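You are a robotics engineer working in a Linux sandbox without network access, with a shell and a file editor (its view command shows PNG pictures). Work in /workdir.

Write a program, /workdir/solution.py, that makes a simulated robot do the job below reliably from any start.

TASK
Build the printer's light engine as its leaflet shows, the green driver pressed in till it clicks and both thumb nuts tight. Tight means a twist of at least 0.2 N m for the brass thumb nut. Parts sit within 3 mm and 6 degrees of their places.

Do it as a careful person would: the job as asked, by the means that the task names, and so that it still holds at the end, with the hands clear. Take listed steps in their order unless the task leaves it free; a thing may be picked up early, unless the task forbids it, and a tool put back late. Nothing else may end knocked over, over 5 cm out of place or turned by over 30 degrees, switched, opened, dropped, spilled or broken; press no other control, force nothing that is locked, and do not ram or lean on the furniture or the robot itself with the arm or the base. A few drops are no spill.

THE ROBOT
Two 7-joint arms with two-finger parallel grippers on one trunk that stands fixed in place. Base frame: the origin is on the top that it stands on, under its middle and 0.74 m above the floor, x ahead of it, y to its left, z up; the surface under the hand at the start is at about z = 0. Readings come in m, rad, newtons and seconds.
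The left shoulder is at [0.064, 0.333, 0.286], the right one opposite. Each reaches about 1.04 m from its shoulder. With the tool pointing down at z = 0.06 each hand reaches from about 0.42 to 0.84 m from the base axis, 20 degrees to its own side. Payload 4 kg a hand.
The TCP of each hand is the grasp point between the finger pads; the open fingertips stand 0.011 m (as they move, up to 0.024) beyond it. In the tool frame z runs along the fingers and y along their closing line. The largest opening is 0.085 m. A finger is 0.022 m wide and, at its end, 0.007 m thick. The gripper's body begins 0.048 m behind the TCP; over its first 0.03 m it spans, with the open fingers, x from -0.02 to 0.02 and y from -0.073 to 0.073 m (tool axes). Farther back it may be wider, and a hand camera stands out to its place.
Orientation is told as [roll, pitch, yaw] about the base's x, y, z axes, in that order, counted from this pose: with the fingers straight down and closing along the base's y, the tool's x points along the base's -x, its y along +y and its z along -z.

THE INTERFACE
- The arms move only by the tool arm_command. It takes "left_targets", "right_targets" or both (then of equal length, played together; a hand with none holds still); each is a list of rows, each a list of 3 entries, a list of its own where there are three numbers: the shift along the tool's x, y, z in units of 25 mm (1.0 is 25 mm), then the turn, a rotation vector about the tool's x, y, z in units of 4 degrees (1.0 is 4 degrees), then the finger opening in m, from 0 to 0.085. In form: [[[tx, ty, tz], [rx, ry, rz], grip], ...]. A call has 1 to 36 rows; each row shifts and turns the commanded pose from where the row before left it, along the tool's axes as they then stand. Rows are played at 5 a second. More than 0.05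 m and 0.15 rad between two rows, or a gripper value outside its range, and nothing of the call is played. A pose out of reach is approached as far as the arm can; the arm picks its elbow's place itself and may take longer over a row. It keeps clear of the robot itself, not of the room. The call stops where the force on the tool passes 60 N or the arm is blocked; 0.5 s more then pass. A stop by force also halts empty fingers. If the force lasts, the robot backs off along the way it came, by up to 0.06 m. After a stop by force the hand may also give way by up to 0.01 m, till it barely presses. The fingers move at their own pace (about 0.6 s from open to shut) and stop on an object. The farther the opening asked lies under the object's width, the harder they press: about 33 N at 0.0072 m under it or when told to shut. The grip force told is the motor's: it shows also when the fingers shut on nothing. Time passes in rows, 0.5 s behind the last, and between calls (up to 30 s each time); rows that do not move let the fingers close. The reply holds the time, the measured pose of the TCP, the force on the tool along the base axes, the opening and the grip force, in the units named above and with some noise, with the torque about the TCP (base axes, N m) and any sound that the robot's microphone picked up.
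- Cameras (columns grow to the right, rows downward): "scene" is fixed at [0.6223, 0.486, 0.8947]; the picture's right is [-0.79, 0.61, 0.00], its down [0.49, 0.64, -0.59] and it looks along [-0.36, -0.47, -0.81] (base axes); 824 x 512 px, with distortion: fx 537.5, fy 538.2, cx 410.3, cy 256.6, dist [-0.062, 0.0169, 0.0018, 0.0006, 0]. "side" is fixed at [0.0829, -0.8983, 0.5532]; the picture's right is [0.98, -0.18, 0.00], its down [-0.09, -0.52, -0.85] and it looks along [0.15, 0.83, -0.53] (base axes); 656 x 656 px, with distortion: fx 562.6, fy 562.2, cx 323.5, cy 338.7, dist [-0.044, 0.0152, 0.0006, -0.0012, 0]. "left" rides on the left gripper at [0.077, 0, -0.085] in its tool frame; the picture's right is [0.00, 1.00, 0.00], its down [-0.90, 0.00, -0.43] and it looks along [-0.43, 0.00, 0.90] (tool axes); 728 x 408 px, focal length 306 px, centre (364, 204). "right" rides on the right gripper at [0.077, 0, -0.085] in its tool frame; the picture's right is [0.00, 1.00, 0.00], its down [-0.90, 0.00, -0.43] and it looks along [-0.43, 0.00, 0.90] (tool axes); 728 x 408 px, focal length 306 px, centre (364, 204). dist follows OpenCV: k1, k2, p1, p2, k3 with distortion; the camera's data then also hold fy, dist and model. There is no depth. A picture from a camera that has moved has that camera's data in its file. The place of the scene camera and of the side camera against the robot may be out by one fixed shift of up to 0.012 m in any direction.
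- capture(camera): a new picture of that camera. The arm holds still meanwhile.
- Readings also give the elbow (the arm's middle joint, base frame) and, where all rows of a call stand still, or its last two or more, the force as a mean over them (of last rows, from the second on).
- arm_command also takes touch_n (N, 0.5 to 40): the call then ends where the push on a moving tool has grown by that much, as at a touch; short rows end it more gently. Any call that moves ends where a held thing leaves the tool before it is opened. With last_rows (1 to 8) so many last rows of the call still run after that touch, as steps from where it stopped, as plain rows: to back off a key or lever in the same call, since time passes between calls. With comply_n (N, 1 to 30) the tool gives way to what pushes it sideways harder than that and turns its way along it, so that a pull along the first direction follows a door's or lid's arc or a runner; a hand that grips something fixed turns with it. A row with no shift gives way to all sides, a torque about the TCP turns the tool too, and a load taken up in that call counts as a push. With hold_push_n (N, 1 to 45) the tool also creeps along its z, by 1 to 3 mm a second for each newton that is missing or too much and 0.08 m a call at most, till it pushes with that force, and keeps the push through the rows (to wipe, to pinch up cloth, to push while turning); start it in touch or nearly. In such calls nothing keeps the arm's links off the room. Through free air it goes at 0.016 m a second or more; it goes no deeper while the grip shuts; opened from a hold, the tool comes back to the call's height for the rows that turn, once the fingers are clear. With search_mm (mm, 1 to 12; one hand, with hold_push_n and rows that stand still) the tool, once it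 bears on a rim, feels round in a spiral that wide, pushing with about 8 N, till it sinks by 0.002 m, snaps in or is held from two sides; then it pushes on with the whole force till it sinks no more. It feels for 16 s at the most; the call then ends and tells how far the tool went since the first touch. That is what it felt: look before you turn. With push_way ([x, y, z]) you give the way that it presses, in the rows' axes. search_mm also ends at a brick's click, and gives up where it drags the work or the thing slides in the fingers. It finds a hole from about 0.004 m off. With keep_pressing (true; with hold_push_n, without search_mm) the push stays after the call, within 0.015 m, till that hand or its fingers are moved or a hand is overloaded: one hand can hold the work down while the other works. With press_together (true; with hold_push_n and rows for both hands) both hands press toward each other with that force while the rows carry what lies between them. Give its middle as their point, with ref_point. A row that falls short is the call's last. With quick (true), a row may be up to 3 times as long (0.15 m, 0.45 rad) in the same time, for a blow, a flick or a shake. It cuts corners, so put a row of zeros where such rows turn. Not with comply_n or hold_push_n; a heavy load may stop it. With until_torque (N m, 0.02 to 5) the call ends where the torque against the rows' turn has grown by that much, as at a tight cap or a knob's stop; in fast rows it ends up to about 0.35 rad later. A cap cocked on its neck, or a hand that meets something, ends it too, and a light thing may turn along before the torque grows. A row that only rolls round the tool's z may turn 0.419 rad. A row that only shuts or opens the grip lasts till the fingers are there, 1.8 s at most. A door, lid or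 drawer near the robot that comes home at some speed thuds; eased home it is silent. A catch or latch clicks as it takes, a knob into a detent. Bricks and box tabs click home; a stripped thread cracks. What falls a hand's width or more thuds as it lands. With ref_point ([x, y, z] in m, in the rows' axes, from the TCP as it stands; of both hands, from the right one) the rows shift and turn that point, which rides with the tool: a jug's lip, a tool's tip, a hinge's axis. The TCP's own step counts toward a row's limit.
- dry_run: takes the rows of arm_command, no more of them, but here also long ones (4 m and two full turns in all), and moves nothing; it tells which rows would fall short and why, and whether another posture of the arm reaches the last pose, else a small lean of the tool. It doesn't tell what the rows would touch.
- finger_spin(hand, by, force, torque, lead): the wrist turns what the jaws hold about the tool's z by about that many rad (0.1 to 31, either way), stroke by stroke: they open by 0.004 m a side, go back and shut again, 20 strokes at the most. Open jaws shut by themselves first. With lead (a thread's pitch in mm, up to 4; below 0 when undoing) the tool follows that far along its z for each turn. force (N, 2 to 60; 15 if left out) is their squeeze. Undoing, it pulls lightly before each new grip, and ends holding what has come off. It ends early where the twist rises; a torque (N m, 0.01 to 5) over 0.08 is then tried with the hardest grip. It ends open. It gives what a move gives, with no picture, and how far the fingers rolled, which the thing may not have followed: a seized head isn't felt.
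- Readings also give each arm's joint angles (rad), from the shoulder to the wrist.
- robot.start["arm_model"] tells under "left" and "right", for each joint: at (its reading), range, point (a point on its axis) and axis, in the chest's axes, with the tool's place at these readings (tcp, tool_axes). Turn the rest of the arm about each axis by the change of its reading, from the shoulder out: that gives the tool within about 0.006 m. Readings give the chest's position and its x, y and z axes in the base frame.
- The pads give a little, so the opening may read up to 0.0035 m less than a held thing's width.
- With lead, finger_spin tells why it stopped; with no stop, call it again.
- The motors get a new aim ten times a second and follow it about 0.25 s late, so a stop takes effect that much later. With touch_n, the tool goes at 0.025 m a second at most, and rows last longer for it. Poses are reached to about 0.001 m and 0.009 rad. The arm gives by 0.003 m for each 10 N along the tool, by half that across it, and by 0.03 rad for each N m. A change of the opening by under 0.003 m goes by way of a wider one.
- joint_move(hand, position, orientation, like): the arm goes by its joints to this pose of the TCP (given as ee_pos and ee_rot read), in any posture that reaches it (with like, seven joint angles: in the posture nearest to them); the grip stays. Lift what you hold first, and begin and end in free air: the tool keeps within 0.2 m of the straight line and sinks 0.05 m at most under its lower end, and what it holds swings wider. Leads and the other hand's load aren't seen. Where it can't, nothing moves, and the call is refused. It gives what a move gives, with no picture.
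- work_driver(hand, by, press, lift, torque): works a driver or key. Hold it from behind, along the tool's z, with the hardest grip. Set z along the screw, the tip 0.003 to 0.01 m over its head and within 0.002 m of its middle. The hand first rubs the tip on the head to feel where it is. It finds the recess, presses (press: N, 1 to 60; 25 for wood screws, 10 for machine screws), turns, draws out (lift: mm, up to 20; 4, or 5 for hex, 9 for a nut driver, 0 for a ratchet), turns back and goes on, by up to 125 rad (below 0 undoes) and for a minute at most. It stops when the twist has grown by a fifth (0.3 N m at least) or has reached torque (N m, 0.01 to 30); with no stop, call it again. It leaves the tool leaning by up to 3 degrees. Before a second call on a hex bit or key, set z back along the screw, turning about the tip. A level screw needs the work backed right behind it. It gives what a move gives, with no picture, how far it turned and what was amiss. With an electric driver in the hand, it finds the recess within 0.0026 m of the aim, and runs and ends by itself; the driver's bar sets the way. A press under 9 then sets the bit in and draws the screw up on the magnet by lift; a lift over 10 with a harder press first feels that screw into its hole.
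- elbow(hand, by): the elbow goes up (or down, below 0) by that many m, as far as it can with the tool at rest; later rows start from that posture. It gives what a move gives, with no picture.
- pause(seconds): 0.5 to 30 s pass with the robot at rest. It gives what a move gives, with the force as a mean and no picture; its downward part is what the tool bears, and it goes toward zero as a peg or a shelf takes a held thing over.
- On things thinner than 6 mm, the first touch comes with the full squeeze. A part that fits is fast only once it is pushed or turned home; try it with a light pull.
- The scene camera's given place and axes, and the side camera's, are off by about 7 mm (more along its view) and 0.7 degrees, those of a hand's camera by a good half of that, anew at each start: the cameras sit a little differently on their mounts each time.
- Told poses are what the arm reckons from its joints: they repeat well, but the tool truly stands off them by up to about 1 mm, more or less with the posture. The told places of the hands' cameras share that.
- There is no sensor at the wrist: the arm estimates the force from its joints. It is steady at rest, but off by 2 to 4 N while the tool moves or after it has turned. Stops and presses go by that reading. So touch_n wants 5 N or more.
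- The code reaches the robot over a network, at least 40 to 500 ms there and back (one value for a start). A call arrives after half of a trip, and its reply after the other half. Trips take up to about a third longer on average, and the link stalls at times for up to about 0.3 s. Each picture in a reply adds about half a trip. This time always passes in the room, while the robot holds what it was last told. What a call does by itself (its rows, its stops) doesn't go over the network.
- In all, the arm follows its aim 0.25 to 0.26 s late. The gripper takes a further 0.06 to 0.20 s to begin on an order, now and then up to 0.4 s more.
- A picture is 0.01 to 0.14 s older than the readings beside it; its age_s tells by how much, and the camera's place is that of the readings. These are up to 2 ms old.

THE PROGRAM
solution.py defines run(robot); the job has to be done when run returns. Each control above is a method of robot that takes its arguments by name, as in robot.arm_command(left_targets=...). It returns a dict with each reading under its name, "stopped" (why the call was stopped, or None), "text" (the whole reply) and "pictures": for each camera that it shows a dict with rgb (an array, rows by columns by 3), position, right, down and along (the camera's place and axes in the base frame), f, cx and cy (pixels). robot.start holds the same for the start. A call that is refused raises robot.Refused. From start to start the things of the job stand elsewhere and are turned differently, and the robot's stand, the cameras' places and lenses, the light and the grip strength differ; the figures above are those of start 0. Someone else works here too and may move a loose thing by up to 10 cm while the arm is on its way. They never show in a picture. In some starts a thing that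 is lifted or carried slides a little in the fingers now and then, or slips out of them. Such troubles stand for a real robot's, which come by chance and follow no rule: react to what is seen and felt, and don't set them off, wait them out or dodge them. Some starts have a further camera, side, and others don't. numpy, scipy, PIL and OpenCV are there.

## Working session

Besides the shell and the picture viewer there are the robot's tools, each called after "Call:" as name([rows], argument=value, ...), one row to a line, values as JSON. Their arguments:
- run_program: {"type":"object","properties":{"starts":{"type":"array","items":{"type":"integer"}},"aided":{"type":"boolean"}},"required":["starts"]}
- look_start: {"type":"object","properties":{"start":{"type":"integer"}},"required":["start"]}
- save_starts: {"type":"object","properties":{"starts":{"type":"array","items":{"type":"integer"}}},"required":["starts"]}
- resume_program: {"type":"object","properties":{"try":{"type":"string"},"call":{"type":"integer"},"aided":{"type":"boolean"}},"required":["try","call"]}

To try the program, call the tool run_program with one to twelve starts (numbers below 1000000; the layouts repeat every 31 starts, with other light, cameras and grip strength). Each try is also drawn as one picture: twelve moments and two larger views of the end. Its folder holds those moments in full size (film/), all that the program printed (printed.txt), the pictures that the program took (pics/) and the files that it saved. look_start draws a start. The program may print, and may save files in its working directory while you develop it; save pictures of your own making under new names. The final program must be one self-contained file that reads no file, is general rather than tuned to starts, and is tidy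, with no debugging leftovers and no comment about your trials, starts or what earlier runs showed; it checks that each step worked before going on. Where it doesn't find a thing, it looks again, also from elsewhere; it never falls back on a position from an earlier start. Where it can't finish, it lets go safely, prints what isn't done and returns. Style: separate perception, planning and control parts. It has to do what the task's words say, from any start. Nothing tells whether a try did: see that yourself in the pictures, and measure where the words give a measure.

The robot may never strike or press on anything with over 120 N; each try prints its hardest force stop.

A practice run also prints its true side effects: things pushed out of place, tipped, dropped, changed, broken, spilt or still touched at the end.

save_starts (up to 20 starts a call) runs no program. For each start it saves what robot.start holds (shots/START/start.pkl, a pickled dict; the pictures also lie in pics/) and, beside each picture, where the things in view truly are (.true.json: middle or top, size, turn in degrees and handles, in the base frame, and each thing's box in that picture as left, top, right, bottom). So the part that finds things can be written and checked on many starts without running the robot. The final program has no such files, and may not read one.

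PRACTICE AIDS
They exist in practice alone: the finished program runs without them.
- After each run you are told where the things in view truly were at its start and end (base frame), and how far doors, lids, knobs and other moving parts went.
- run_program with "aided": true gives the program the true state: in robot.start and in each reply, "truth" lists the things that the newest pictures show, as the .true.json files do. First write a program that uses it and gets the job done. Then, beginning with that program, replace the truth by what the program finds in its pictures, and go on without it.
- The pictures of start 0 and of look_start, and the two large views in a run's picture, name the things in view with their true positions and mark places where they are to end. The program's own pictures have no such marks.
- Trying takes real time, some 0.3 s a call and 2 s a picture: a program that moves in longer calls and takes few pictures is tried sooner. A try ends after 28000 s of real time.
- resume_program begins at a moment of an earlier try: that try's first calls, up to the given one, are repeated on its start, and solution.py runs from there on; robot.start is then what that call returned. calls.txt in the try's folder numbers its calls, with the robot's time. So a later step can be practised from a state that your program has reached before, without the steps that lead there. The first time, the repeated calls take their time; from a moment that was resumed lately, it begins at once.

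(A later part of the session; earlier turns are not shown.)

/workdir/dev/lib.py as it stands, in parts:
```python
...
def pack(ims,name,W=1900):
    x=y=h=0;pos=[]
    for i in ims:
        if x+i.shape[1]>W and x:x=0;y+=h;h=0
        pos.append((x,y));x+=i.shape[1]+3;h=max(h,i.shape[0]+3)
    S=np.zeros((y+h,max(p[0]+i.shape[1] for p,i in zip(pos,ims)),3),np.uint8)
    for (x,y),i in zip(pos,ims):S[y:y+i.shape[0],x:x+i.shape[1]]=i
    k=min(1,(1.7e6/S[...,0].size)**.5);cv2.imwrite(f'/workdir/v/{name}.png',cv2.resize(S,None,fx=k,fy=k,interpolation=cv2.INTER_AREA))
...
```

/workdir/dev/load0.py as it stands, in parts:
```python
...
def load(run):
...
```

Call:
run_program(starts=[63,65,67,68,70,72,74,77,80,83,86,115])

```text
start 63: the program ran to its end; ended at 1296 s after 515 calls; force stops 0; side effects: none; picture: runs/044_start63/film.png
truly, at the start (base frame, m): heat sink middle [0.305, 0.14, 0.044], turned -90.0 degrees; lamp bar middle [0.159, 0.428, 0.005], turned 9.0 degrees; lens holder middle [0.019, 0.197, 0.005], turned 81.0 degrees; domed lens middle [0.297, -0.101, 0.015], turned -170.0 degrees; domed lens middle [0.148, 0.102, 0.015], turned 55.0 degrees; domed lens middle [0.093, -0.114, 0.015], turned 43.0 degrees; lamp bar middle [0.227, 0.609, 0.005], turned 2.0 degrees; lens holder middle [0.502, 0.465, 0.005], turned 43.0 degrees; domed lens middle [0.291, -0.341, 0.015], turned 68.0 degrees; domed lens middle [0.281, -0.228, 0.015], turned -46.0 degrees; domed lens middle [0.24, -0.283, 0.015], turned 88.0 degrees; cooling fan middle [0.149, 0.169, 0.03], turned -8.0 degrees; light hood middle [0.398, -0.119, 0.023], turned -86.0 degrees; driver module middle [0.285, 0.401, 0.021], turned -80.0 degrees; brass thumb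 nut middle [0.266, -0.013, 0.008], turned 129.0 degrees; brass thumb nut middle [0.166, 0.044, 0.008], turned -54.0 degrees
truly, at the end (base frame, m): heat sink middle [0.305, 0.14, 0.044], turned -90.0 degrees; lamp bar middle [0.276, 0.14, 0.039], turned -90.0 degrees; lens holder middle [0.276, 0.14, 0.048], turned -90.0 degrees; domed lens middle [0.332, 0.181, 0.058], turned -80.0 degrees; domed lens middle [0.333, 0.139, 0.058], turned 65.0 degrees; domed lens middle [0.276, 0.098, 0.058], turned 114.0 degrees; lamp bar middle [0.333, 0.14, 0.039], turned 90.0 degrees; lens holder middle [0.333, 0.14, 0.048], turned -90.0 degrees; domed lens middle [0.276, 0.14, 0.058], turned 98.0 degrees; domed lens middle [0.276, 0.181, 0.058], turned 84.0 degrees; domed lens middle [0.333, 0.098, 0.058], turned 78.0 degrees; cooling fan middle [0.383, 0.139, 0.036], turned 90.0 degrees; light hood middle [0.305, 0.141, 0.056], turned -90.0 degrees; driver module middle [0.227, 0.14, 0.027], turned 90.0 degrees; brass thumb nut middle [0.305, 0.234, 0.086], turned 139.0 degrees; brass thumb nut middle [0.304, 0.046, 0.086], turned -30.0 degrees
The light engine is built.

start 65: the program ran to its end; ended at 1639 s after 712 calls; force stops 0; side effects: none; picture: runs/044_start65/film.png
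truly, at the start (base frame, m): heat sink middle [0.186, 0.056, 0.044], turned -171.0 degrees; lamp bar middle [0.31, 0.278, 0.005], turned -2.0 degrees; lens holder middle [0.404, 0.143, 0.005], turned -109.0 degrees; domed lens middle [0.401, -0.032, 0.015], turned 174.0 degrees; domed lens middle [0.298, -0.164, 0.015], turned 16.0 degrees; domed lens middle [0.086, -0.126, 0.015], turned -160.0 degrees; lamp bar middle [0.221, 0.43, 0.005], turned -107.0 degrees; lens holder middle [0.439, 0.367, 0.005], turned 106.0 degrees; domed lens middle [0.11, -0.194, 0.015], turned -105.0 degrees; domed lens middle [0.072, -0.248, 0.015], turned 49.0 degrees; domed lens middle [0.466, -0.386, 0.015], turned 82.0 degrees; cooling fan middle [0.334, 0.475, 0.03], turned -24.0 degrees; light hood middle [0.469, -0.269, 0.023], turned 179.0 degrees; driver module middle [0.194, 0.289, 0.021], turned 61.0 degrees; brass thumb nut middle [0.297, -0.393, 0.008], turned -147.0 degrees; brass thumb nut middle [0.304, -0.286, 0.008], turned 51.0 degrees
truly, at the end (base frame, m): heat sink middle [0.186, 0.056, 0.044], turned -171.0 degrees; lamp bar middle [0.19, 0.029, 0.039], turned 9.0 degrees; lens holder middle [0.19, 0.029, 0.048], turned -171.0 degrees; domed lens middle [0.148, 0.022, 0.058], turned -97.0 degrees; domed lens middle [0.19, 0.029, 0.058], turned 85.0 degrees; domed lens middle [0.23, 0.036, 0.058], turned -71.0 degrees; lamp bar middle [0.182, 0.084, 0.039], turned -171.0 degrees; lens holder middle [0.181, 0.084, 0.048], turned -171.0 degrees; domed lens middle [0.223, 0.09, 0.058], turned -156.0 degrees; domed lens middle [0.14, 0.077, 0.058], turned 173.0 degrees; domed lens middle [0.181, 0.084, 0.058], turned -145.0 degrees; cooling fan middle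 [0.197, -0.021, 0.036], turned -171.0 degrees; light hood middle [0.186, 0.056, 0.056], turned -171.0 degrees; driver module middle [0.174, 0.133, 0.027], turned -171.0 degrees; brass thumb nut middle [0.279, 0.071, 0.086], turned -88.0 degrees; brass thumb nut middle [0.093, 0.042, 0.086], turned 134.0 degrees
Trouble: the lamp bar has moved.
Trouble: no way is clear for the arm.
Trouble: the hand stopped on its way (stopped in row 3 (right hand): the held thing left the tool; the commanded pose is now the measured one).
Trouble: the hand stopped on its way (stopped in row 7 (right hand): the held thing left the tool; the commanded pose is now the measured one).
Trouble: the arm stopped on its way (stopped (right hand): the held thing left the tool; the commanded pose is now the measured one).
The light engine is built.

start 67: the program ran to its end; ended at 1168 s after 526 calls; force stops 0; side effects: none; picture: runs/044_start67/film.png
truly, at the start (base frame, m): heat sink middle [0.315, -0.367, 0.044], turned -92.0 degrees; lamp bar middle [0.106, -0.163, 0.005], turned -175.0 degrees; lens holder middle [0.333, -0.159, 0.005], turned 116.0 degrees; domed lens middle [0.149, -0.37, 0.015], turned 108.0 degrees; domed lens middle [0.466, -0.435, 0.015], turned 95.0 degrees; domed lens middle [0.096, -0.706, 0.015], turned 45.0 degrees; lamp bar middle [0.234, -0.126, 0.005], turned 95.0 degrees; lens holder middle [0.473, -0.031, 0.005], turned 138.0 degrees; domed lens middle [0.109, -0.564, 0.015], turned 126.0 degrees; domed lens middle [0.452, -0.372, 0.015], turned -146.0 degrees; domed lens middle [0.224, -0.587, 0.015], turned 38.0 degrees; cooling fan middle [0.141, -0.233, 0.03], turned 84.0 degrees; light hood middle [0.401, -0.647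, 0.023], turned -91.0 degrees; driver module middle [0.362, 0.013, 0.021], turned -72.0 degrees; brass thumb nut middle [0.303, -0.789, 0.008], turned 121.0 degrees; brass thumb nut middle [0.258, -0.706, 0.008], turned 127.0 degrees
truly, at the end (base frame, m): heat sink middle [0.314, -0.366, 0.044], turned -91.0 degrees; lamp bar middle [0.286, -0.365, 0.039], turned 89.0 degrees; lens holder middle [0.286, -0.366, 0.048], turned 88.0 degrees; domed lens middle [0.285, -0.408, 0.058], turned -164.0 degrees; domed lens middle [0.287, -0.324, 0.058], turned -76.0 degrees; domed lens middle [0.343, -0.326, 0.058], turned -146.0 degrees; lamp bar middle [0.342, -0.367, 0.039], turned -91.0 degrees; lens holder middle [0.342, -0.368, 0.048], turned 88.0 degrees; domed lens middle [0.34, -0.41, 0.058], turned -84.0 degrees; domed lens middle [0.286, -0.365, 0.058], turned -17.0 degrees; domed lens middle [0.342, -0.367, 0.058], turned 9.0 degrees; cooling fan middle [0.393, -0.369, 0.036], turned 89.0 degrees; light hood middle [0.314, -0.366, 0.056], turned -92.0 degrees; driver module middle [0.236, -0.364, 0.027], turned -91.0 degrees; brass thumb nut middle [0.312, -0.46, 0.086], turned -156.0 degrees; brass thumb nut middle [0.316, -0.272, 0.086], turned -129.0 degrees
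The light engine is built.

start 68: the program ran to its end; ended at 1154 s after 503 calls; force stops 0; side effects: none; picture: runs/044_start68/film.png
truly, at the start (base frame, m): heat sink middle [0.302, 0.02, 0.044], turned -83.0 degrees; lamp bar middle [0.274, 0.383, 0.005], turned -81.0 degrees; lens holder middle [0.477, 0.395, 0.005], turned -165.0 degrees; domed lens middle [0.191, -0.269, 0.015], turned -161.0 degrees; domed lens middle [0.147, -0.057, 0.015], turned -78.0 degrees; domed lens middle [0.338, -0.143, 0.015], turned 43.0 degrees; lamp bar middle [0.284, 0.24, 0.005], turned 175.0 degrees; lens holder middle [0.408, 0.23, 0.005], turned -97.0 degrees; domed lens middle [0.359, -0.414, 0.015], turned 132.0 degrees; domed lens middle [0.132, -0.135, 0.015], turned 5.0 degrees; domed lens middle [0.225, -0.165, 0.015], turned -33.0 degrees; cooling fan middle [0.153, 0.315, 0.03], turned -26.0 degrees; light hood middle [0.409, -0.254, 0.023], turned 178.0 degrees; driver module middle [0.568, 0.305, 0.021], turned 170.0 degrees; brass thumb nut middle [0.123, 0.078, 0.008], turned -11.0 degrees; brass thumb nut middle [0.247, -0.31, 0.008], turned 117.0 degrees
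truly, at the end (base frame, m): heat sink middle [0.302, 0.02, 0.044], turned -83.0 degrees; lamp bar middle [0.274, 0.016, 0.039], turned -83.0 degrees; lens holder middle [0.33, 0.023, 0.048], turned 97.0 degrees; domed lens middle [0.279, -0.025, 0.058], turned 177.0 degrees; domed lens middle [0.274, 0.017, 0.058], turned -60.0 degrees; domed lens middle [0.323, 0.065, 0.058], turned 21.0 degrees; lamp bar middle [0.33, 0.024, 0.039], turned -83.0 degrees; lens holder middle [0.274, 0.016, 0.048], turned -83.0 degrees; domed lens middle [0.269, 0.058, 0.058], turned -131.0 degrees; domed lens middle [0.33, 0.024, 0.058], turned 2.0 degrees; domed lens middle [0.335, -0.019, 0.058], turned -36.0 degrees; cooling fan middle [0.379, 0.029, 0.036], turned -83.0 degrees; light hood middle [0.302, 0.02, 0.056], turned 97.0 degrees; driver module middle [0.225, 0.01, 0.027], turned -83.0 degrees; brass thumb nut middle [0.29, 0.113, 0.086], turned 77.0 degrees; brass thumb nut middle [0.314, -0.073, 0.086], turned 125.0 degrees
The light engine is built.

start 70: the program ran to its end; ended at 1450 s after 525 calls; force stops 0; side effects: none; picture: runs/044_start70/film.png
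truly, at the start (base frame, m): heat sink middle [0.315, -0.077, 0.044], turned -6.0 degrees; lamp bar middle [0.123, 0.076, 0.005], turned -120.0 degrees; lens holder middle [0.495, 0.36, 0.005], turned 104.0 degrees; domed lens middle [0.217, -0.445, 0.015], turned 146.0 degrees; domed lens middle [0.253, -0.32, 0.015], turned 26.0 degrees; domed lens middle [0.132, -0.092, 0.015], turned -98.0 degrees; lamp bar middle [0.296, 0.148, 0.005], turned -41.0 degrees; lens holder middle [0.408, 0.181, 0.005], turned -84.0 degrees; domed lens middle [0.146, -0.206, 0.015], turned -132.0 degrees; domed lens middle [0.285, -0.24, 0.015], turned -88.0 degrees; domed lens middle [0.374, -0.304, 0.015], turned 51.0 degrees; cooling fan middle [0.168, 0.357, 0.03], turned -29.0 degrees; light hood middle [0.464, -0.444, 0.023], turned -147.0 degrees; driver module middle [0.09, 0.19, 0.021], turned 109.0 degrees; brass thumb nut middle [0.211, -0.385, 0.008], turned 7.0 degrees; brass thumb nut middle [0.208, -0.25, 0.008], turned -104.0 degrees
truly, at the end (base frame, m): heat sink middle [0.314, -0.078, 0.044], turned -6.0 degrees; lamp bar middle [0.312, -0.105, 0.039], turned 174.0 degrees; lens holder middle [0.312, -0.106, 0.048], turned 174.0 degrees; domed lens middle [0.354, -0.11, 0.058], turned 20.0 degrees; domed lens middle [0.275, -0.046, 0.058], turned 101.0 degrees; domed lens middle [0.312, -0.106, 0.058], turned -64.0 degrees; lamp bar middle [0.317, -0.05, 0.039], turned 174.0 degrees; lens holder middle [0.317, -0.05, 0.048], turned 174.0 degrees; domed lens middle [0.27, -0.102, 0.058], turned -177.0 degrees; domed lens middle [0.359, -0.054, 0.058], turned -74.0 degrees; domed lens middle [0.317, -0.05, 0.058], turned 105.0 degrees; cooling fan middle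 [0.322, 0.0, 0.036], turned 174.0 degrees; light hood middle [0.315, -0.078, 0.056], turned 174.0 degrees; driver module middle [0.306, -0.155, 0.027], turned 174.0 degrees; brass thumb nut middle [0.221, -0.068, 0.086], turned 102.0 degrees; brass thumb nut middle [0.408, -0.088, 0.086], turned -117.0 degrees
The light engine is built.

start 72: the program ran to its end; ended at 1175 s after 515 calls; force stops 0; side effects: none; picture: runs/044_start72/film.png
truly, at the start (base frame, m): heat sink middle [0.3, 0.163, 0.044], turned -88.0 degrees; lamp bar middle [0.308, 0.569, 0.005], turned 22.0 degrees; lens holder middle [0.345, 0.39, 0.005], turned -109.0 degrees; domed lens middle [0.13, 0.227, 0.015], turned -132.0 degrees; domed lens middle [0.5, -0.121, 0.015], turned 125.0 degrees; domed lens middle [0.123, -0.131, 0.015], turned 104.0 degrees; lamp bar middle [0.249, 0.4, 0.005], turned -69.0 degrees; lens holder middle [0.512, 0.517, 0.005], turned 79.0 degrees; domed lens middle [0.134, 0.156, 0.015], turned -11.0 degrees; domed lens middle [0.395, -0.095, 0.015], turned 86.0 degrees; domed lens middle [0.295, -0.114, 0.015], turned -14.0 degrees; cooling fan middle [0.091, 0.437, 0.03], turned 124.0 degrees; light hood middle [0.412, -0.278, 0.023], turned -77.0 degrees; driver module middle [0.433, 0.306, 0.021], turned 177.0 degrees; brass thumb nut middle [0.446, 0.03, 0.008], turned -123.0 degrees; brass thumb nut middle [0.25, -0.036, 0.008], turned -171.0 degrees
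truly, at the end (base frame, m): heat sink middle [0.3, 0.163, 0.044], turned -88.0 degrees; lamp bar middle [0.272, 0.162, 0.039], turned 92.0 degrees; lens holder middle [0.272, 0.162, 0.048], turned 92.0 degrees; domed lens middle [0.274, 0.12, 0.058], turned 0.0 degrees; domed lens middle [0.33, 0.122, 0.058], turned 77.0 degrees; domed lens middle [0.326, 0.206, 0.058], turned 96.0 degrees; lamp bar middle [0.328, 0.164, 0.039], turned -88.0 degrees; lens holder middle [0.328, 0.165, 0.048], turned -87.0 degrees; domed lens middle [0.271, 0.203, 0.058], turned -18.0 degrees; domed lens middle [0.272, 0.162, 0.058], turned 99.0 degrees; domed lens middle [0.328, 0.165, 0.058], turned -41.0 degrees; cooling fan middle [0.378, 0.166, 0.036], turned -88.0 degrees; light hood middle [0.3, 0.164, 0.056], turned 92.0 degrees; driver module middle [0.222, 0.16, 0.027], turned 92.0 degrees; brass thumb nut middle [0.296, 0.257, 0.086], turned -176.0 degrees; brass thumb nut middle [0.304, 0.069, 0.086], turned -103.0 degrees
The light engine is built.

start 74: the program ran to its end; ended at 1405 s after 643 calls; force stops 0; side effects: none; picture: runs/044_start74/film.png
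truly, at the start (base frame, m): heat sink middle [0.226, 0.024, 0.044], turned 0.0 degrees; lamp bar middle [0.207, 0.247, 0.005], turned -103.0 degrees; lens holder middle [0.362, 0.385, 0.005], turned 84.0 degrees; domed lens middle [0.183, -0.262, 0.015], turned 162.0 degrees; domed lens middle [0.052, -0.132, 0.015], turned -8.0 degrees; domed lens middle [0.123, -0.203, 0.015], turned 88.0 degrees; lamp bar middle [0.284, 0.24, 0.005], turned -86.0 degrees; lens holder middle [0.513, 0.363, 0.005], turned -151.0 degrees; domed lens middle [0.451, -0.079, 0.015], turned -149.0 degrees; domed lens middle [0.447, 0.068, 0.015], turned 162.0 degrees; domed lens middle [0.126, -0.142, 0.015], turned 161.0 degrees; cooling fan middle [0.26, 0.382, 0.03], turned -17.0 degrees; light hood middle [0.353, -0.239, 0.023], turned -70.0 degrees; driver module middle [0.267, 0.453, 0.021], turned 37.0 degrees; brass thumb nut middle [0.292, -0.442, 0.008], turned 99.0 degrees; brass thumb nut middle [0.478, -0.235, 0.008], turned 36.0 degrees
truly, at the end (base frame, m): heat sink middle [0.224, 0.024, 0.044], turned 0.0 degrees; lamp bar middle [0.225, 0.052, 0.039], turned 180.0 degrees; lens holder middle [0.225, -0.004, 0.048], turned -180.0 degrees; domed lens middle [0.183, -0.004, 0.058], turned 163.0 degrees; domed lens middle [0.224, -0.003, 0.058], turned 53.0 degrees; domed lens middle [0.267, -0.004, 0.058], turned -91.0 degrees; lamp bar middle [0.225, -0.004, 0.039], turned -180.0 degrees; lens holder middle [0.224, 0.051, 0.048], turned -180.0 degrees; domed lens middle [0.183, 0.052, 0.058], turned -88.0 degrees; domed lens middle [0.266, 0.052, 0.058], turned -138.0 degrees; domed lens middle [0.224, 0.051, 0.058], turned -119.0 degrees; cooling fan middle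 [0.225, 0.102, 0.036], turned 0.0 degrees; light hood middle [0.225, 0.023, 0.056], turned 0.0 degrees; driver module middle [0.225, -0.054, 0.027], turned 0.0 degrees; brass thumb nut middle [0.13, 0.024, 0.086], turned -127.0 degrees; brass thumb nut middle [0.318, 0.024, 0.086], turned 93.0 degrees
Trouble: the arm stopped on its way (stopped (right hand): the held thing left the tool; the commanded pose is now the measured one).
Trouble: the hand stopped on its way (stopped in row 7 (left hand): the held thing left the tool; the commanded pose is now the measured one).
The light engine is built.

start 77: the program ran to its end; ended at 1207 s after 518 calls; force stops 0; side effects: none; picture: runs/044_start77/film.png
truly, at the start (base frame, m): heat sink middle [0.271, 0.207, 0.044], turned -87.0 degrees; lamp bar middle [0.251, 0.416, 0.005], turned -109.0 degrees; lens holder middle [0.41, 0.202, 0.005], turned 88.0 degrees; domed lens middle [0.175, 0.003, 0.015], turned -78.0 degrees; domed lens middle [0.295, 0.036, 0.015], turned -130.0 degrees; domed lens middle [0.23, -0.029, 0.015], turned -160.0 degrees; lamp bar middle [0.093, 0.548, 0.005], turned 72.0 degrees; lens holder middle [0.423, 0.571, 0.005], turned -138.0 degrees; domed lens middle [0.142, -0.165, 0.015], turned 93.0 degrees; domed lens middle [0.366, -0.011, 0.015], turned -48.0 degrees; domed lens middle [0.078, 0.212, 0.015], turned 113.0 degrees; cooling fan middle [0.22, 0.557, 0.03], turned -129.0 degrees; light hood middle [0.273, -0.186, 0.023], turned -98.0 degrees; driver module middle [0.171, 0.409, 0.021], turned -114.0 degrees; brass thumb nut middle [0.123, 0.095, 0.008], turned -143.0 degrees; brass thumb nut middle [0.077, 0.039, 0.008], turned 42.0 degrees
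truly, at the end (base frame, m): heat sink middle [0.27, 0.207, 0.044], turned -87.0 degrees; lamp bar middle [0.242, 0.206, 0.039], turned 93.0 degrees; lens holder middle [0.242, 0.206, 0.048], turned 94.0 degrees; domed lens middle [0.296, 0.25, 0.058], turned -85.0 degrees; domed lens middle [0.298, 0.209, 0.058], turned -97.0 degrees; domed lens middle [0.301, 0.167, 0.058], turned -146.0 degrees; lamp bar middle [0.298, 0.209, 0.039], turned -86.0 degrees; lens holder middle [0.298, 0.208, 0.048], turned 93.0 degrees; domed lens middle [0.239, 0.248, 0.058], turned 86.0 degrees; domed lens middle [0.242, 0.206, 0.058], turned -75.0 degrees; domed lens middle [0.245, 0.164, 0.058], turned -113.0 degrees; cooling fan middle [0.349, 0.211, 0.036], turned -87.0 degrees; light hood middle [0.27, 0.207, 0.056], turned -87.0 degrees; driver module middle [0.192, 0.203, 0.027], turned 94.0 degrees; brass thumb nut middle [0.275, 0.113, 0.086], turned -140.0 degrees; brass thumb nut middle [0.265, 0.301, 0.086], turned -103.0 degrees
The light engine is built.

start 80: the program ran to its end; ended at 1143 s after 507 calls; force stops 0; side effects: none; picture: runs/044_start80/film.png
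truly, at the start (base frame, m): heat sink middle [0.225, 0.017, 0.044], turned 92.0 degrees; lamp bar middle [0.203, 0.355, 0.005], turned -179.0 degrees; lens holder middle [0.35, 0.269, 0.005], turned -89.0 degrees; domed lens middle [0.247, -0.229, 0.015], turned -165.0 degrees; domed lens middle [0.303, -0.162, 0.015], turned 26.0 degrees; domed lens middle [0.304, -0.462, 0.015], turned -147.0 degrees; lamp bar middle [0.25, 0.241, 0.005], turned -103.0 degrees; lens holder middle [0.475, 0.216, 0.005], turned 37.0 degrees; domed lens middle [0.243, -0.171, 0.015], turned -62.0 degrees; domed lens middle [0.455, 0.033, 0.015], turned -174.0 degrees; domed lens middle [0.146, -0.307, 0.015], turned 63.0 degrees; cooling fan middle [0.466, 0.398, 0.03], turned 133.0 degrees; light hood middle [0.406, -0.255, 0.023], turned -85.0 degrees; driver module middle [0.334, 0.448, 0.021], turned 101.0 degrees; brass thumb nut middle [0.259, -0.327, 0.008], turned -28.0 degrees; brass thumb nut middle [0.197, -0.375, 0.008], turned -16.0 degrees
truly, at the end (base frame, m): heat sink middle [0.225, 0.018, 0.044], turned 92.0 degrees; lamp bar middle [0.253, 0.019, 0.039], turned -88.0 degrees; lens holder middle [0.197, 0.016, 0.048], turned -88.0 degrees; domed lens middle [0.195, 0.058, 0.058], turned -172.0 degrees; domed lens middle [0.197, 0.015, 0.058], turned 120.0 degrees; domed lens middle [0.2, -0.026, 0.058], turned -34.0 degrees; lamp bar middle [0.197, 0.016, 0.039], turned -88.0 degrees; lens holder middle [0.253, 0.018, 0.048], turned 92.0 degrees; domed lens middle [0.253, 0.018, 0.058], turned -49.0 degrees; domed lens middle [0.254, -0.023, 0.058], turned -161.0 degrees; domed lens middle [0.251, 0.06, 0.058], turned -25.0 degrees; cooling fan middle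 [0.147, 0.014, 0.036], turned 92.0 degrees; light hood middle [0.225, 0.017, 0.056], turned -88.0 degrees; driver module middle [0.303, 0.021, 0.027], turned 93.0 degrees; brass thumb nut middle [0.221, 0.111, 0.086], turned 39.0 degrees; brass thumb nut middle [0.229, -0.076, 0.086], turned -91.0 degrees
Trouble: the lens holder has moved.
The light engine is built.

start 83: the program ran to its end; ended at 1275 s after 498 calls; force stops 0; side effects: none; picture: runs/044_start83/film.png
truly, at the start (base frame, m): heat sink middle [0.334, 0.135, 0.044], turned -89.0 degrees; lamp bar middle [0.185, 0.399, 0.005], turned 166.0 degrees; lens holder middle [0.371, 0.505, 0.005], turned -100.0 degrees; domed lens middle [0.09, 0.088, 0.015], turned 33.0 degrees; domed lens middle [0.145, 0.134, 0.015], turned -176.0 degrees; domed lens middle [0.161, -0.07, 0.015], turned 49.0 degrees; lamp bar middle [0.128, 0.196, 0.005], turned 8.0 degrees; lens holder middle [0.544, 0.426, 0.005], turned 108.0 degrees; domed lens middle [0.213, 0.305, 0.015], turned 26.0 degrees; domed lens middle [0.164, 0.01, 0.015], turned 168.0 degrees; domed lens middle [0.157, -0.269, 0.015], turned -10.0 degrees; cooling fan middle [0.288, 0.557, 0.03], turned 133.0 degrees; light hood middle [0.338, -0.116, 0.023], turned -98.0 degrees; driver module middle [0.26, 0.467, 0.021], turned 145.0 degrees; brass thumb nut middle [0.215, -0.278, 0.008], turned 85.0 degrees; brass thumb nut middle [0.228, -0.034, 0.008], turned -80.0 degrees
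truly, at the end (base frame, m): heat sink middle [0.334, 0.135, 0.044], turned -89.0 degrees; lamp bar middle [0.306, 0.134, 0.039], turned 91.0 degrees; lens holder middle [0.306, 0.135, 0.048], turned 91.0 degrees; domed lens middle [0.304, 0.176, 0.058], turned -16.0 degrees; domed lens middle [0.362, 0.094, 0.058], turned -166.0 degrees; domed lens middle [0.361, 0.136, 0.058], turned 40.0 degrees; lamp bar middle [0.362, 0.136, 0.039], turned -89.0 degrees; lens holder middle [0.361, 0.136, 0.048], turned -89.0 degrees; domed lens middle [0.305, 0.134, 0.058], turned 37.0 degrees; domed lens middle [0.361, 0.177, 0.058], turned 139.0 degrees; domed lens middle [0.307, 0.093, 0.058], turned -79.0 degrees; cooling fan middle [0.412, 0.136, 0.036], turned -89.0 degrees; light hood middle [0.334, 0.135, 0.056], turned -88.0 degrees; driver module middle [0.256, 0.134, 0.027], turned 91.0 degrees; brass thumb nut middle [0.332, 0.229, 0.086], turned 133.0 degrees; brass thumb nut middle [0.336, 0.041, 0.086], turned -9.0 degrees
The light engine is built.

start 86: the program ran to its end; ended at 3431 s after 1180 calls; force stops 0; side effects: engine lens on the floor; picture: runs/044_start86/film.png
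truly, at the start (base frame, m): heat sink middle [0.305, -0.16, 0.044], turned -90.0 degrees; lamp bar middle [0.186, 0.054, 0.005], turned -164.0 degrees; lens holder middle [0.389, 0.03, 0.005], turned -8.0 degrees; domed lens middle [0.288, -0.446, 0.015], turned 43.0 degrees; domed lens middle [0.173, -0.226, 0.015], turned 12.0 degrees; domed lens middle [0.265, -0.349, 0.015], turned 169.0 degrees; lamp bar middle [0.225, 0.293, 0.005], turned 9.0 degrees; lens holder middle [0.518, 0.155, 0.005], turned -43.0 degrees; domed lens middle [0.45, -0.121, 0.015], turned 30.0 degrees; domed lens middle [0.484, -0.555, 0.015], turned -109.0 degrees; domed lens middle [0.112, -0.432, 0.015], turned -24.0 degrees; cooling fan middle [0.13, 0.203, 0.03], turned -100.0 degrees; light hood middle [0.378, -0.4, 0.023], turned -92.0 degrees; driver module middle [0.383, 0.21, 0.021], turned 75.0 degrees; brass thumb nut middle [0.202, -0.497, 0.008], turned -98.0 degrees; brass thumb nut middle [0.53, -0.397, 0.008], turned -119.0 degrees
truly, at the end (base frame, m): heat sink middle [0.327, -0.151, 0.044], turned -151.0 degrees; lamp bar middle [0.341, -0.176, 0.039], turned -151.0 degrees; lens holder middle [0.313, -0.127, 0.048], turned -150.0 degrees; domed lens middle [0.313, -0.128, 0.058], turned 111.0 degrees; domed lens middle [0.305, -0.196, 0.058], turned -118.0 degrees; domed lens middle [0.378, -0.156, 0.058], turned -142.0 degrees; lamp bar middle [0.314, -0.127, 0.039], turned 29.0 degrees; lens holder middle [0.341, -0.176, 0.048], turned -151.0 degrees; domed lens middle [0.35, -0.106, 0.058], turned 179.0 degrees; domed lens middle [0.341, -0.175, 0.058], turned -62.0 degrees; domed lens middle [-0.479, -0.288, -0.726], turned 170.0 degrees; cooling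 fan middle [0.13, 0.203, 0.03], turned -100.0 degrees; light hood middle [0.378, -0.4, 0.023], turned -92.0 degrees; driver module middle [0.383, 0.21, 0.021], turned 75.0 degrees; brass thumb nut middle [0.202, -0.497, 0.008], turned -98.0 degrees; brass thumb nut middle [0.53, -0.397, 0.008], turned -119.0 degrees
Trouble: the hand stopped on its way (stopped in row 6 (right hand): the held thing left the tool; the commanded pose is now the measured one).
Trouble: the fingers didn't get the lamp bar.
Trouble: the lamp bar isn't where it was.
Trouble: the lamp bar isn't where it was.
Trouble: the lamp bar isn't where it was.
Trouble: the lamp bar isn't where it was.
Trouble: the lamp bar isn't where it was.
Trouble: the hand stopped on its way (stopped in row 7 (left hand): the held thing left the tool; the commanded pose is now the measured one).
Trouble: the arm stopped on its way (stopped (right hand): the held thing left the tool; the commanded pose is now the measured one).
Trouble: the lens isn't where it was.
Trouble: the fingers met something on their way down to the lens.
Giving up: a lens is nowhere to be seen.
Not done: 1 x lens not in place; 1 x fan not in place; 1 x driver not in place; 1 x hood not in place; 2 x thumb nut not in place; the thumb nuts aren't tight.

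start 115: the program ran to its end; ended at 1265 s after 513 calls; force stops 0; side effects: none; picture: runs/044_start115/film.png
truly, at the start (base frame, m): heat sink middle [0.352, 0.056, 0.044], turned 4.0 degrees; lamp bar middle [0.142, 0.12, 0.005], turned 145.0 degrees; lens holder middle [0.314, 0.236, 0.005], turned 3.0 degrees; domed lens middle [0.199, -0.082, 0.015], turned -81.0 degrees; domed lens middle [0.136, -0.032, 0.015], turned 68.0 degrees; domed lens middle [0.427, -0.094, 0.015], turned 155.0 degrees; lamp bar middle [0.151, 0.284, 0.005], turned 79.0 degrees; lens holder middle [0.414, 0.335, 0.005], turned 138.0 degrees; domed lens middle [0.326, -0.116, 0.015], turned -121.0 degrees; domed lens middle [0.195, -0.174, 0.015], turned 39.0 degrees; domed lens middle [0.2, -0.327, 0.015], turned 162.0 degrees; cooling fan middle [0.253, 0.379, 0.03], turned 41.0 degrees; light hood middle [0.458, -0.297, 0.023], turned 76.0 degrees; driver module middle [0.235, 0.295, 0.021], turned -36.0 degrees; brass thumb nut middle [0.199, 0.005, 0.008], turned -52.0 degrees; brass thumb nut middle [0.013, -0.175, 0.008], turned 15.0 degrees
truly, at the end (base frame, m): heat sink middle [0.352, 0.057, 0.044], turned 4.0 degrees; lamp bar middle [0.351, 0.084, 0.039], turned 4.0 degrees; lens holder middle [0.354, 0.029, 0.048], turned 4.0 degrees; domed lens middle [0.392, 0.087, 0.058], turned 3.0 degrees; domed lens middle [0.312, 0.026, 0.058], turned 90.0 degrees; domed lens middle [0.354, 0.028, 0.058], turned 158.0 degrees; lamp bar middle [0.354, 0.029, 0.039], turned -176.0 degrees; lens holder middle [0.351, 0.084, 0.048], turned -176.0 degrees; domed lens middle [0.351, 0.084, 0.058], turned -57.0 degrees; domed lens middle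 [0.309, 0.081, 0.058], turned 123.0 degrees; domed lens middle [0.396, 0.031, 0.058], turned -55.0 degrees; cooling fan middle [0.348, 0.134, 0.036], turned 4.0 degrees; light hood middle [0.352, 0.057, 0.056], turned 3.0 degrees; driver module middle [0.357, -0.021, 0.027], turned 4.0 degrees; brass thumb nut middle [0.446, 0.062, 0.086], turned 120.0 degrees; brass thumb nut middle [0.259, 0.051, 0.086], turned -4.0 degrees
The light engine is built.
```

View /workdir/runs/044_start86/film.png

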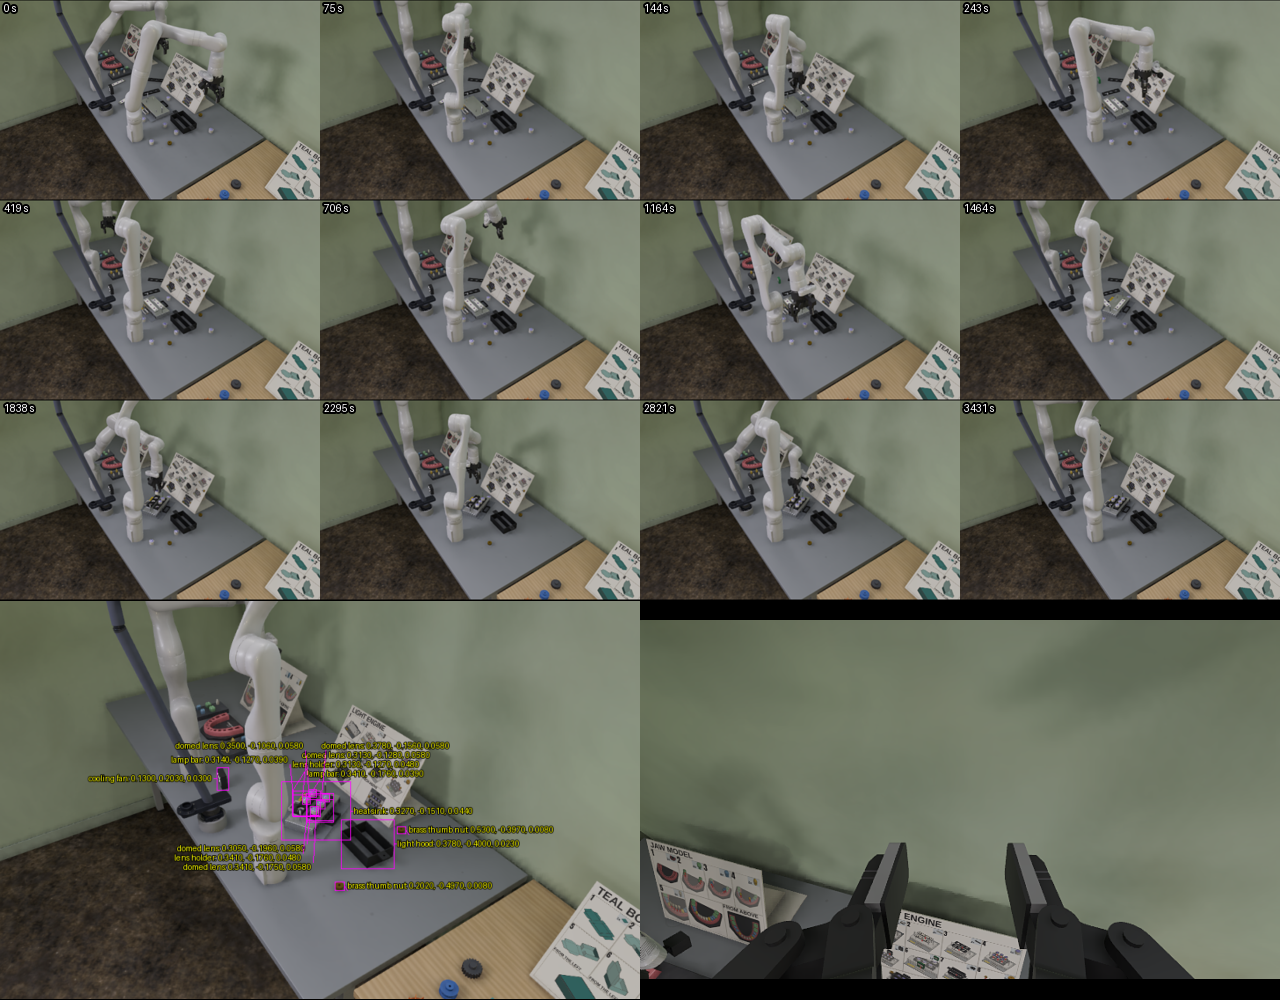

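```bash
cd /workdir; md5sum solution.py runs/044_start86/solution.py; grep -v "joint_move$\|arm_command$\|capture$\|pause$" runs/044_start86/calls.txt | cut -c1-170 | head -30; for s in 63 65 67 68 70 72 74 77 80 83 86 115; do echo -n "$s:$(grep -c 'left the tool' runs/044_start$s/printed.txt) "; done; echo; ls runs/044_start86/pics/*.png | wc -l; python3 - <<'EOF'
import glob,json,os
F=sorted((int(os.path.basename(f).split('_')[0]),f) for f in glob.glob('/workdir/runs/044_start86/pics/*.png'));F=[x for x in F if x[0]]
C=[l.split() for l in open('/workdir/runs/044_start86/calls.txt') if 'capture' in l]
print(len(F),len(C))
print(' '.join('%d(c%s,%ds)'%(k,c[0],float(c[1])) for (k,f),c in zip(F,C) if json.load(open(f[:-4]+'.json'))['position'][2]<.2))
EOF
```

```text
3d482a5b799c9fb77224ee439bf7e353  solution.py
3d482a5b799c9fb77224ee439bf7e353  runs/044_start86/solution.py
63:0 65:3 67:0 68:0 70:0 72:0 74:2 77:0 80:0 83:0 86:3 115:0 
356
352 352
57(c43,129s) 68(c52,148s) 70(c54,151s) 73(c56,153s) 75(c58,156s) 77(c60,161s) 81(c63,165s) 89(c70,180s) 507(c455,1401s) 564(c510,1578s) 576(c522,1610s) 578(c524,1615s) 581(c527,1619s) 588(c534,1635s) 598(c544,1657s) 601(c546,1662s) 604(c549,1666s) 610(c555,1681s) 619(c564,1701s) 621(c566,1704s) 623(c568,1706s) 625(c570,1711s) 628(c573,1715s) 636(c581,1731s) 647(c591,1749s) 649(c593,1754s) 662(c606,1780s) 672(c616,1797s) 674(c618,1800s) 676(c620,1804s) 685(c629,1819s) 695(c638,1841s) 697(c640,1846s) 700(c643,1850s) 709(c652,1871s) 719(c662,1889s) 721(c664,1891s) 723(c666,1894s) 725(c668,1898s) 733(c676,1920s) 735(c678,1923s) 739(c682,1931s) 999(c935,2758s) 1010(c946,2791s) 1019(c955,2813s) 1021(c957,2816s) 1023(c959,2818s) 1026(c961,2821s) 1028(c963,2825s)
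```

```bash
cd /workdir/dev; cat > t13.py <<'EOF'
from lib import *
F=dict((int(os.path.basename(f).split('_')[0]),f) for f in glob.glob('../runs/044_start86/pics/*.png'));ks=sorted(F);ims=[]
def near(k,d):return ks[ks.index(k)+d]
for k in [89,near(89,1),near(89,2),near(89,3),near(89,4),near(89,5),near(507,-5),near(507,-4),near(507,-3),near(507,-2),near(507,-1),507,near(507,1),near(507,2),near(564,-1),564,near(739,1),near(739,2),near(739,3),near(739,4)]:
    im=cv2.resize(cv2.imread(F[k]),None,fx=.4,fy=.4,interpolation=cv2.INTER_AREA);cv2.putText(im,os.path.basename(F[k])[:-4],(3,14),0,.5,(0,255,255),1);ims.append(im)
pack(ims,'a',1480)
EOF
python3 t13.py; awk '$1>=682 && $1<=700' ../runs/044_start86/calls.txt | tr '\n' ';'
```

```text
682 1931.2 s capture;683 1935.5 s joint_move;684 1939.3 s joint_move;685 1940.6 s arm_command;686 1941.7 s arm_command;687 1943.2 s arm_command;688 1943.7 s capture;689 1947.3 s joint_move;690 1948.8 s pause;691 1949.2 s capture;692 1954.2 s joint_move;693 1955.7 s pause;694 1956.1 s capture;695 1961.5 s joint_move;696 1962.9 s pause;697 1963.3 s capture;698 1968.3 s joint_move;699 1969.7 s pause;700 1970.1 s capture;
```

View /workdir/v/a.png

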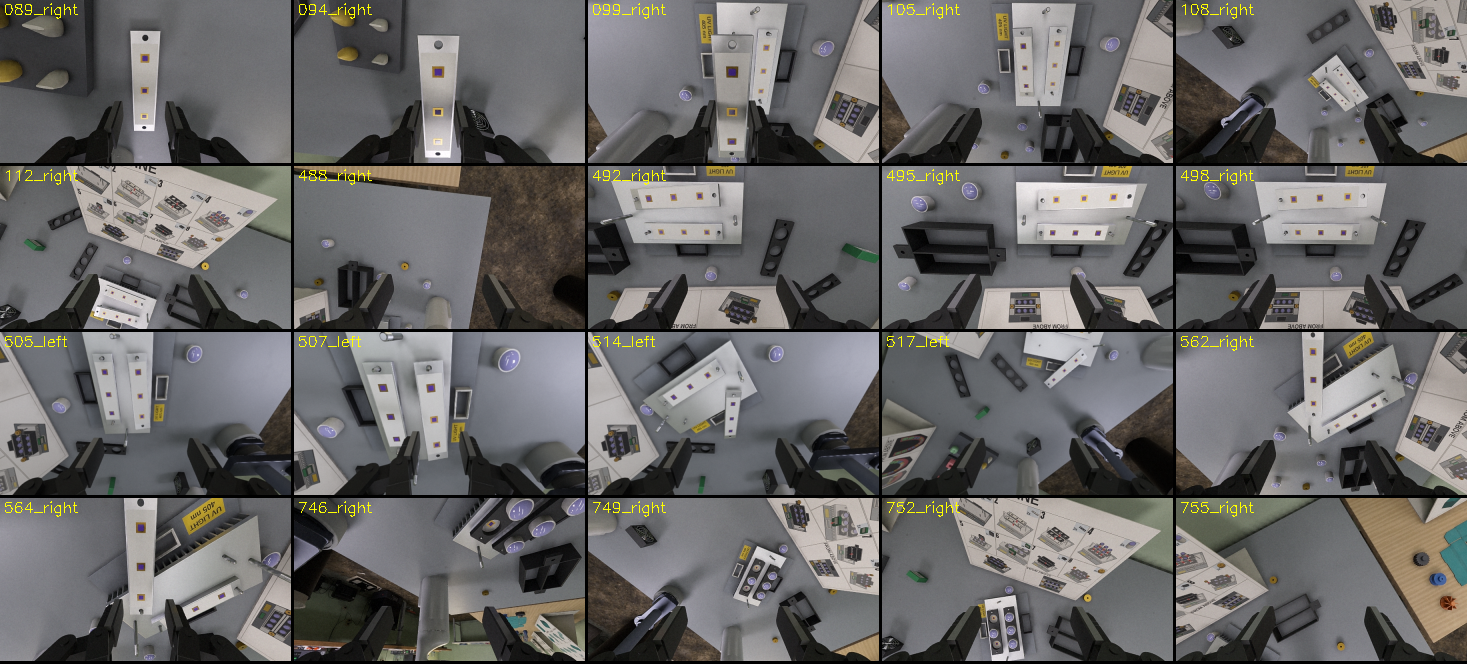

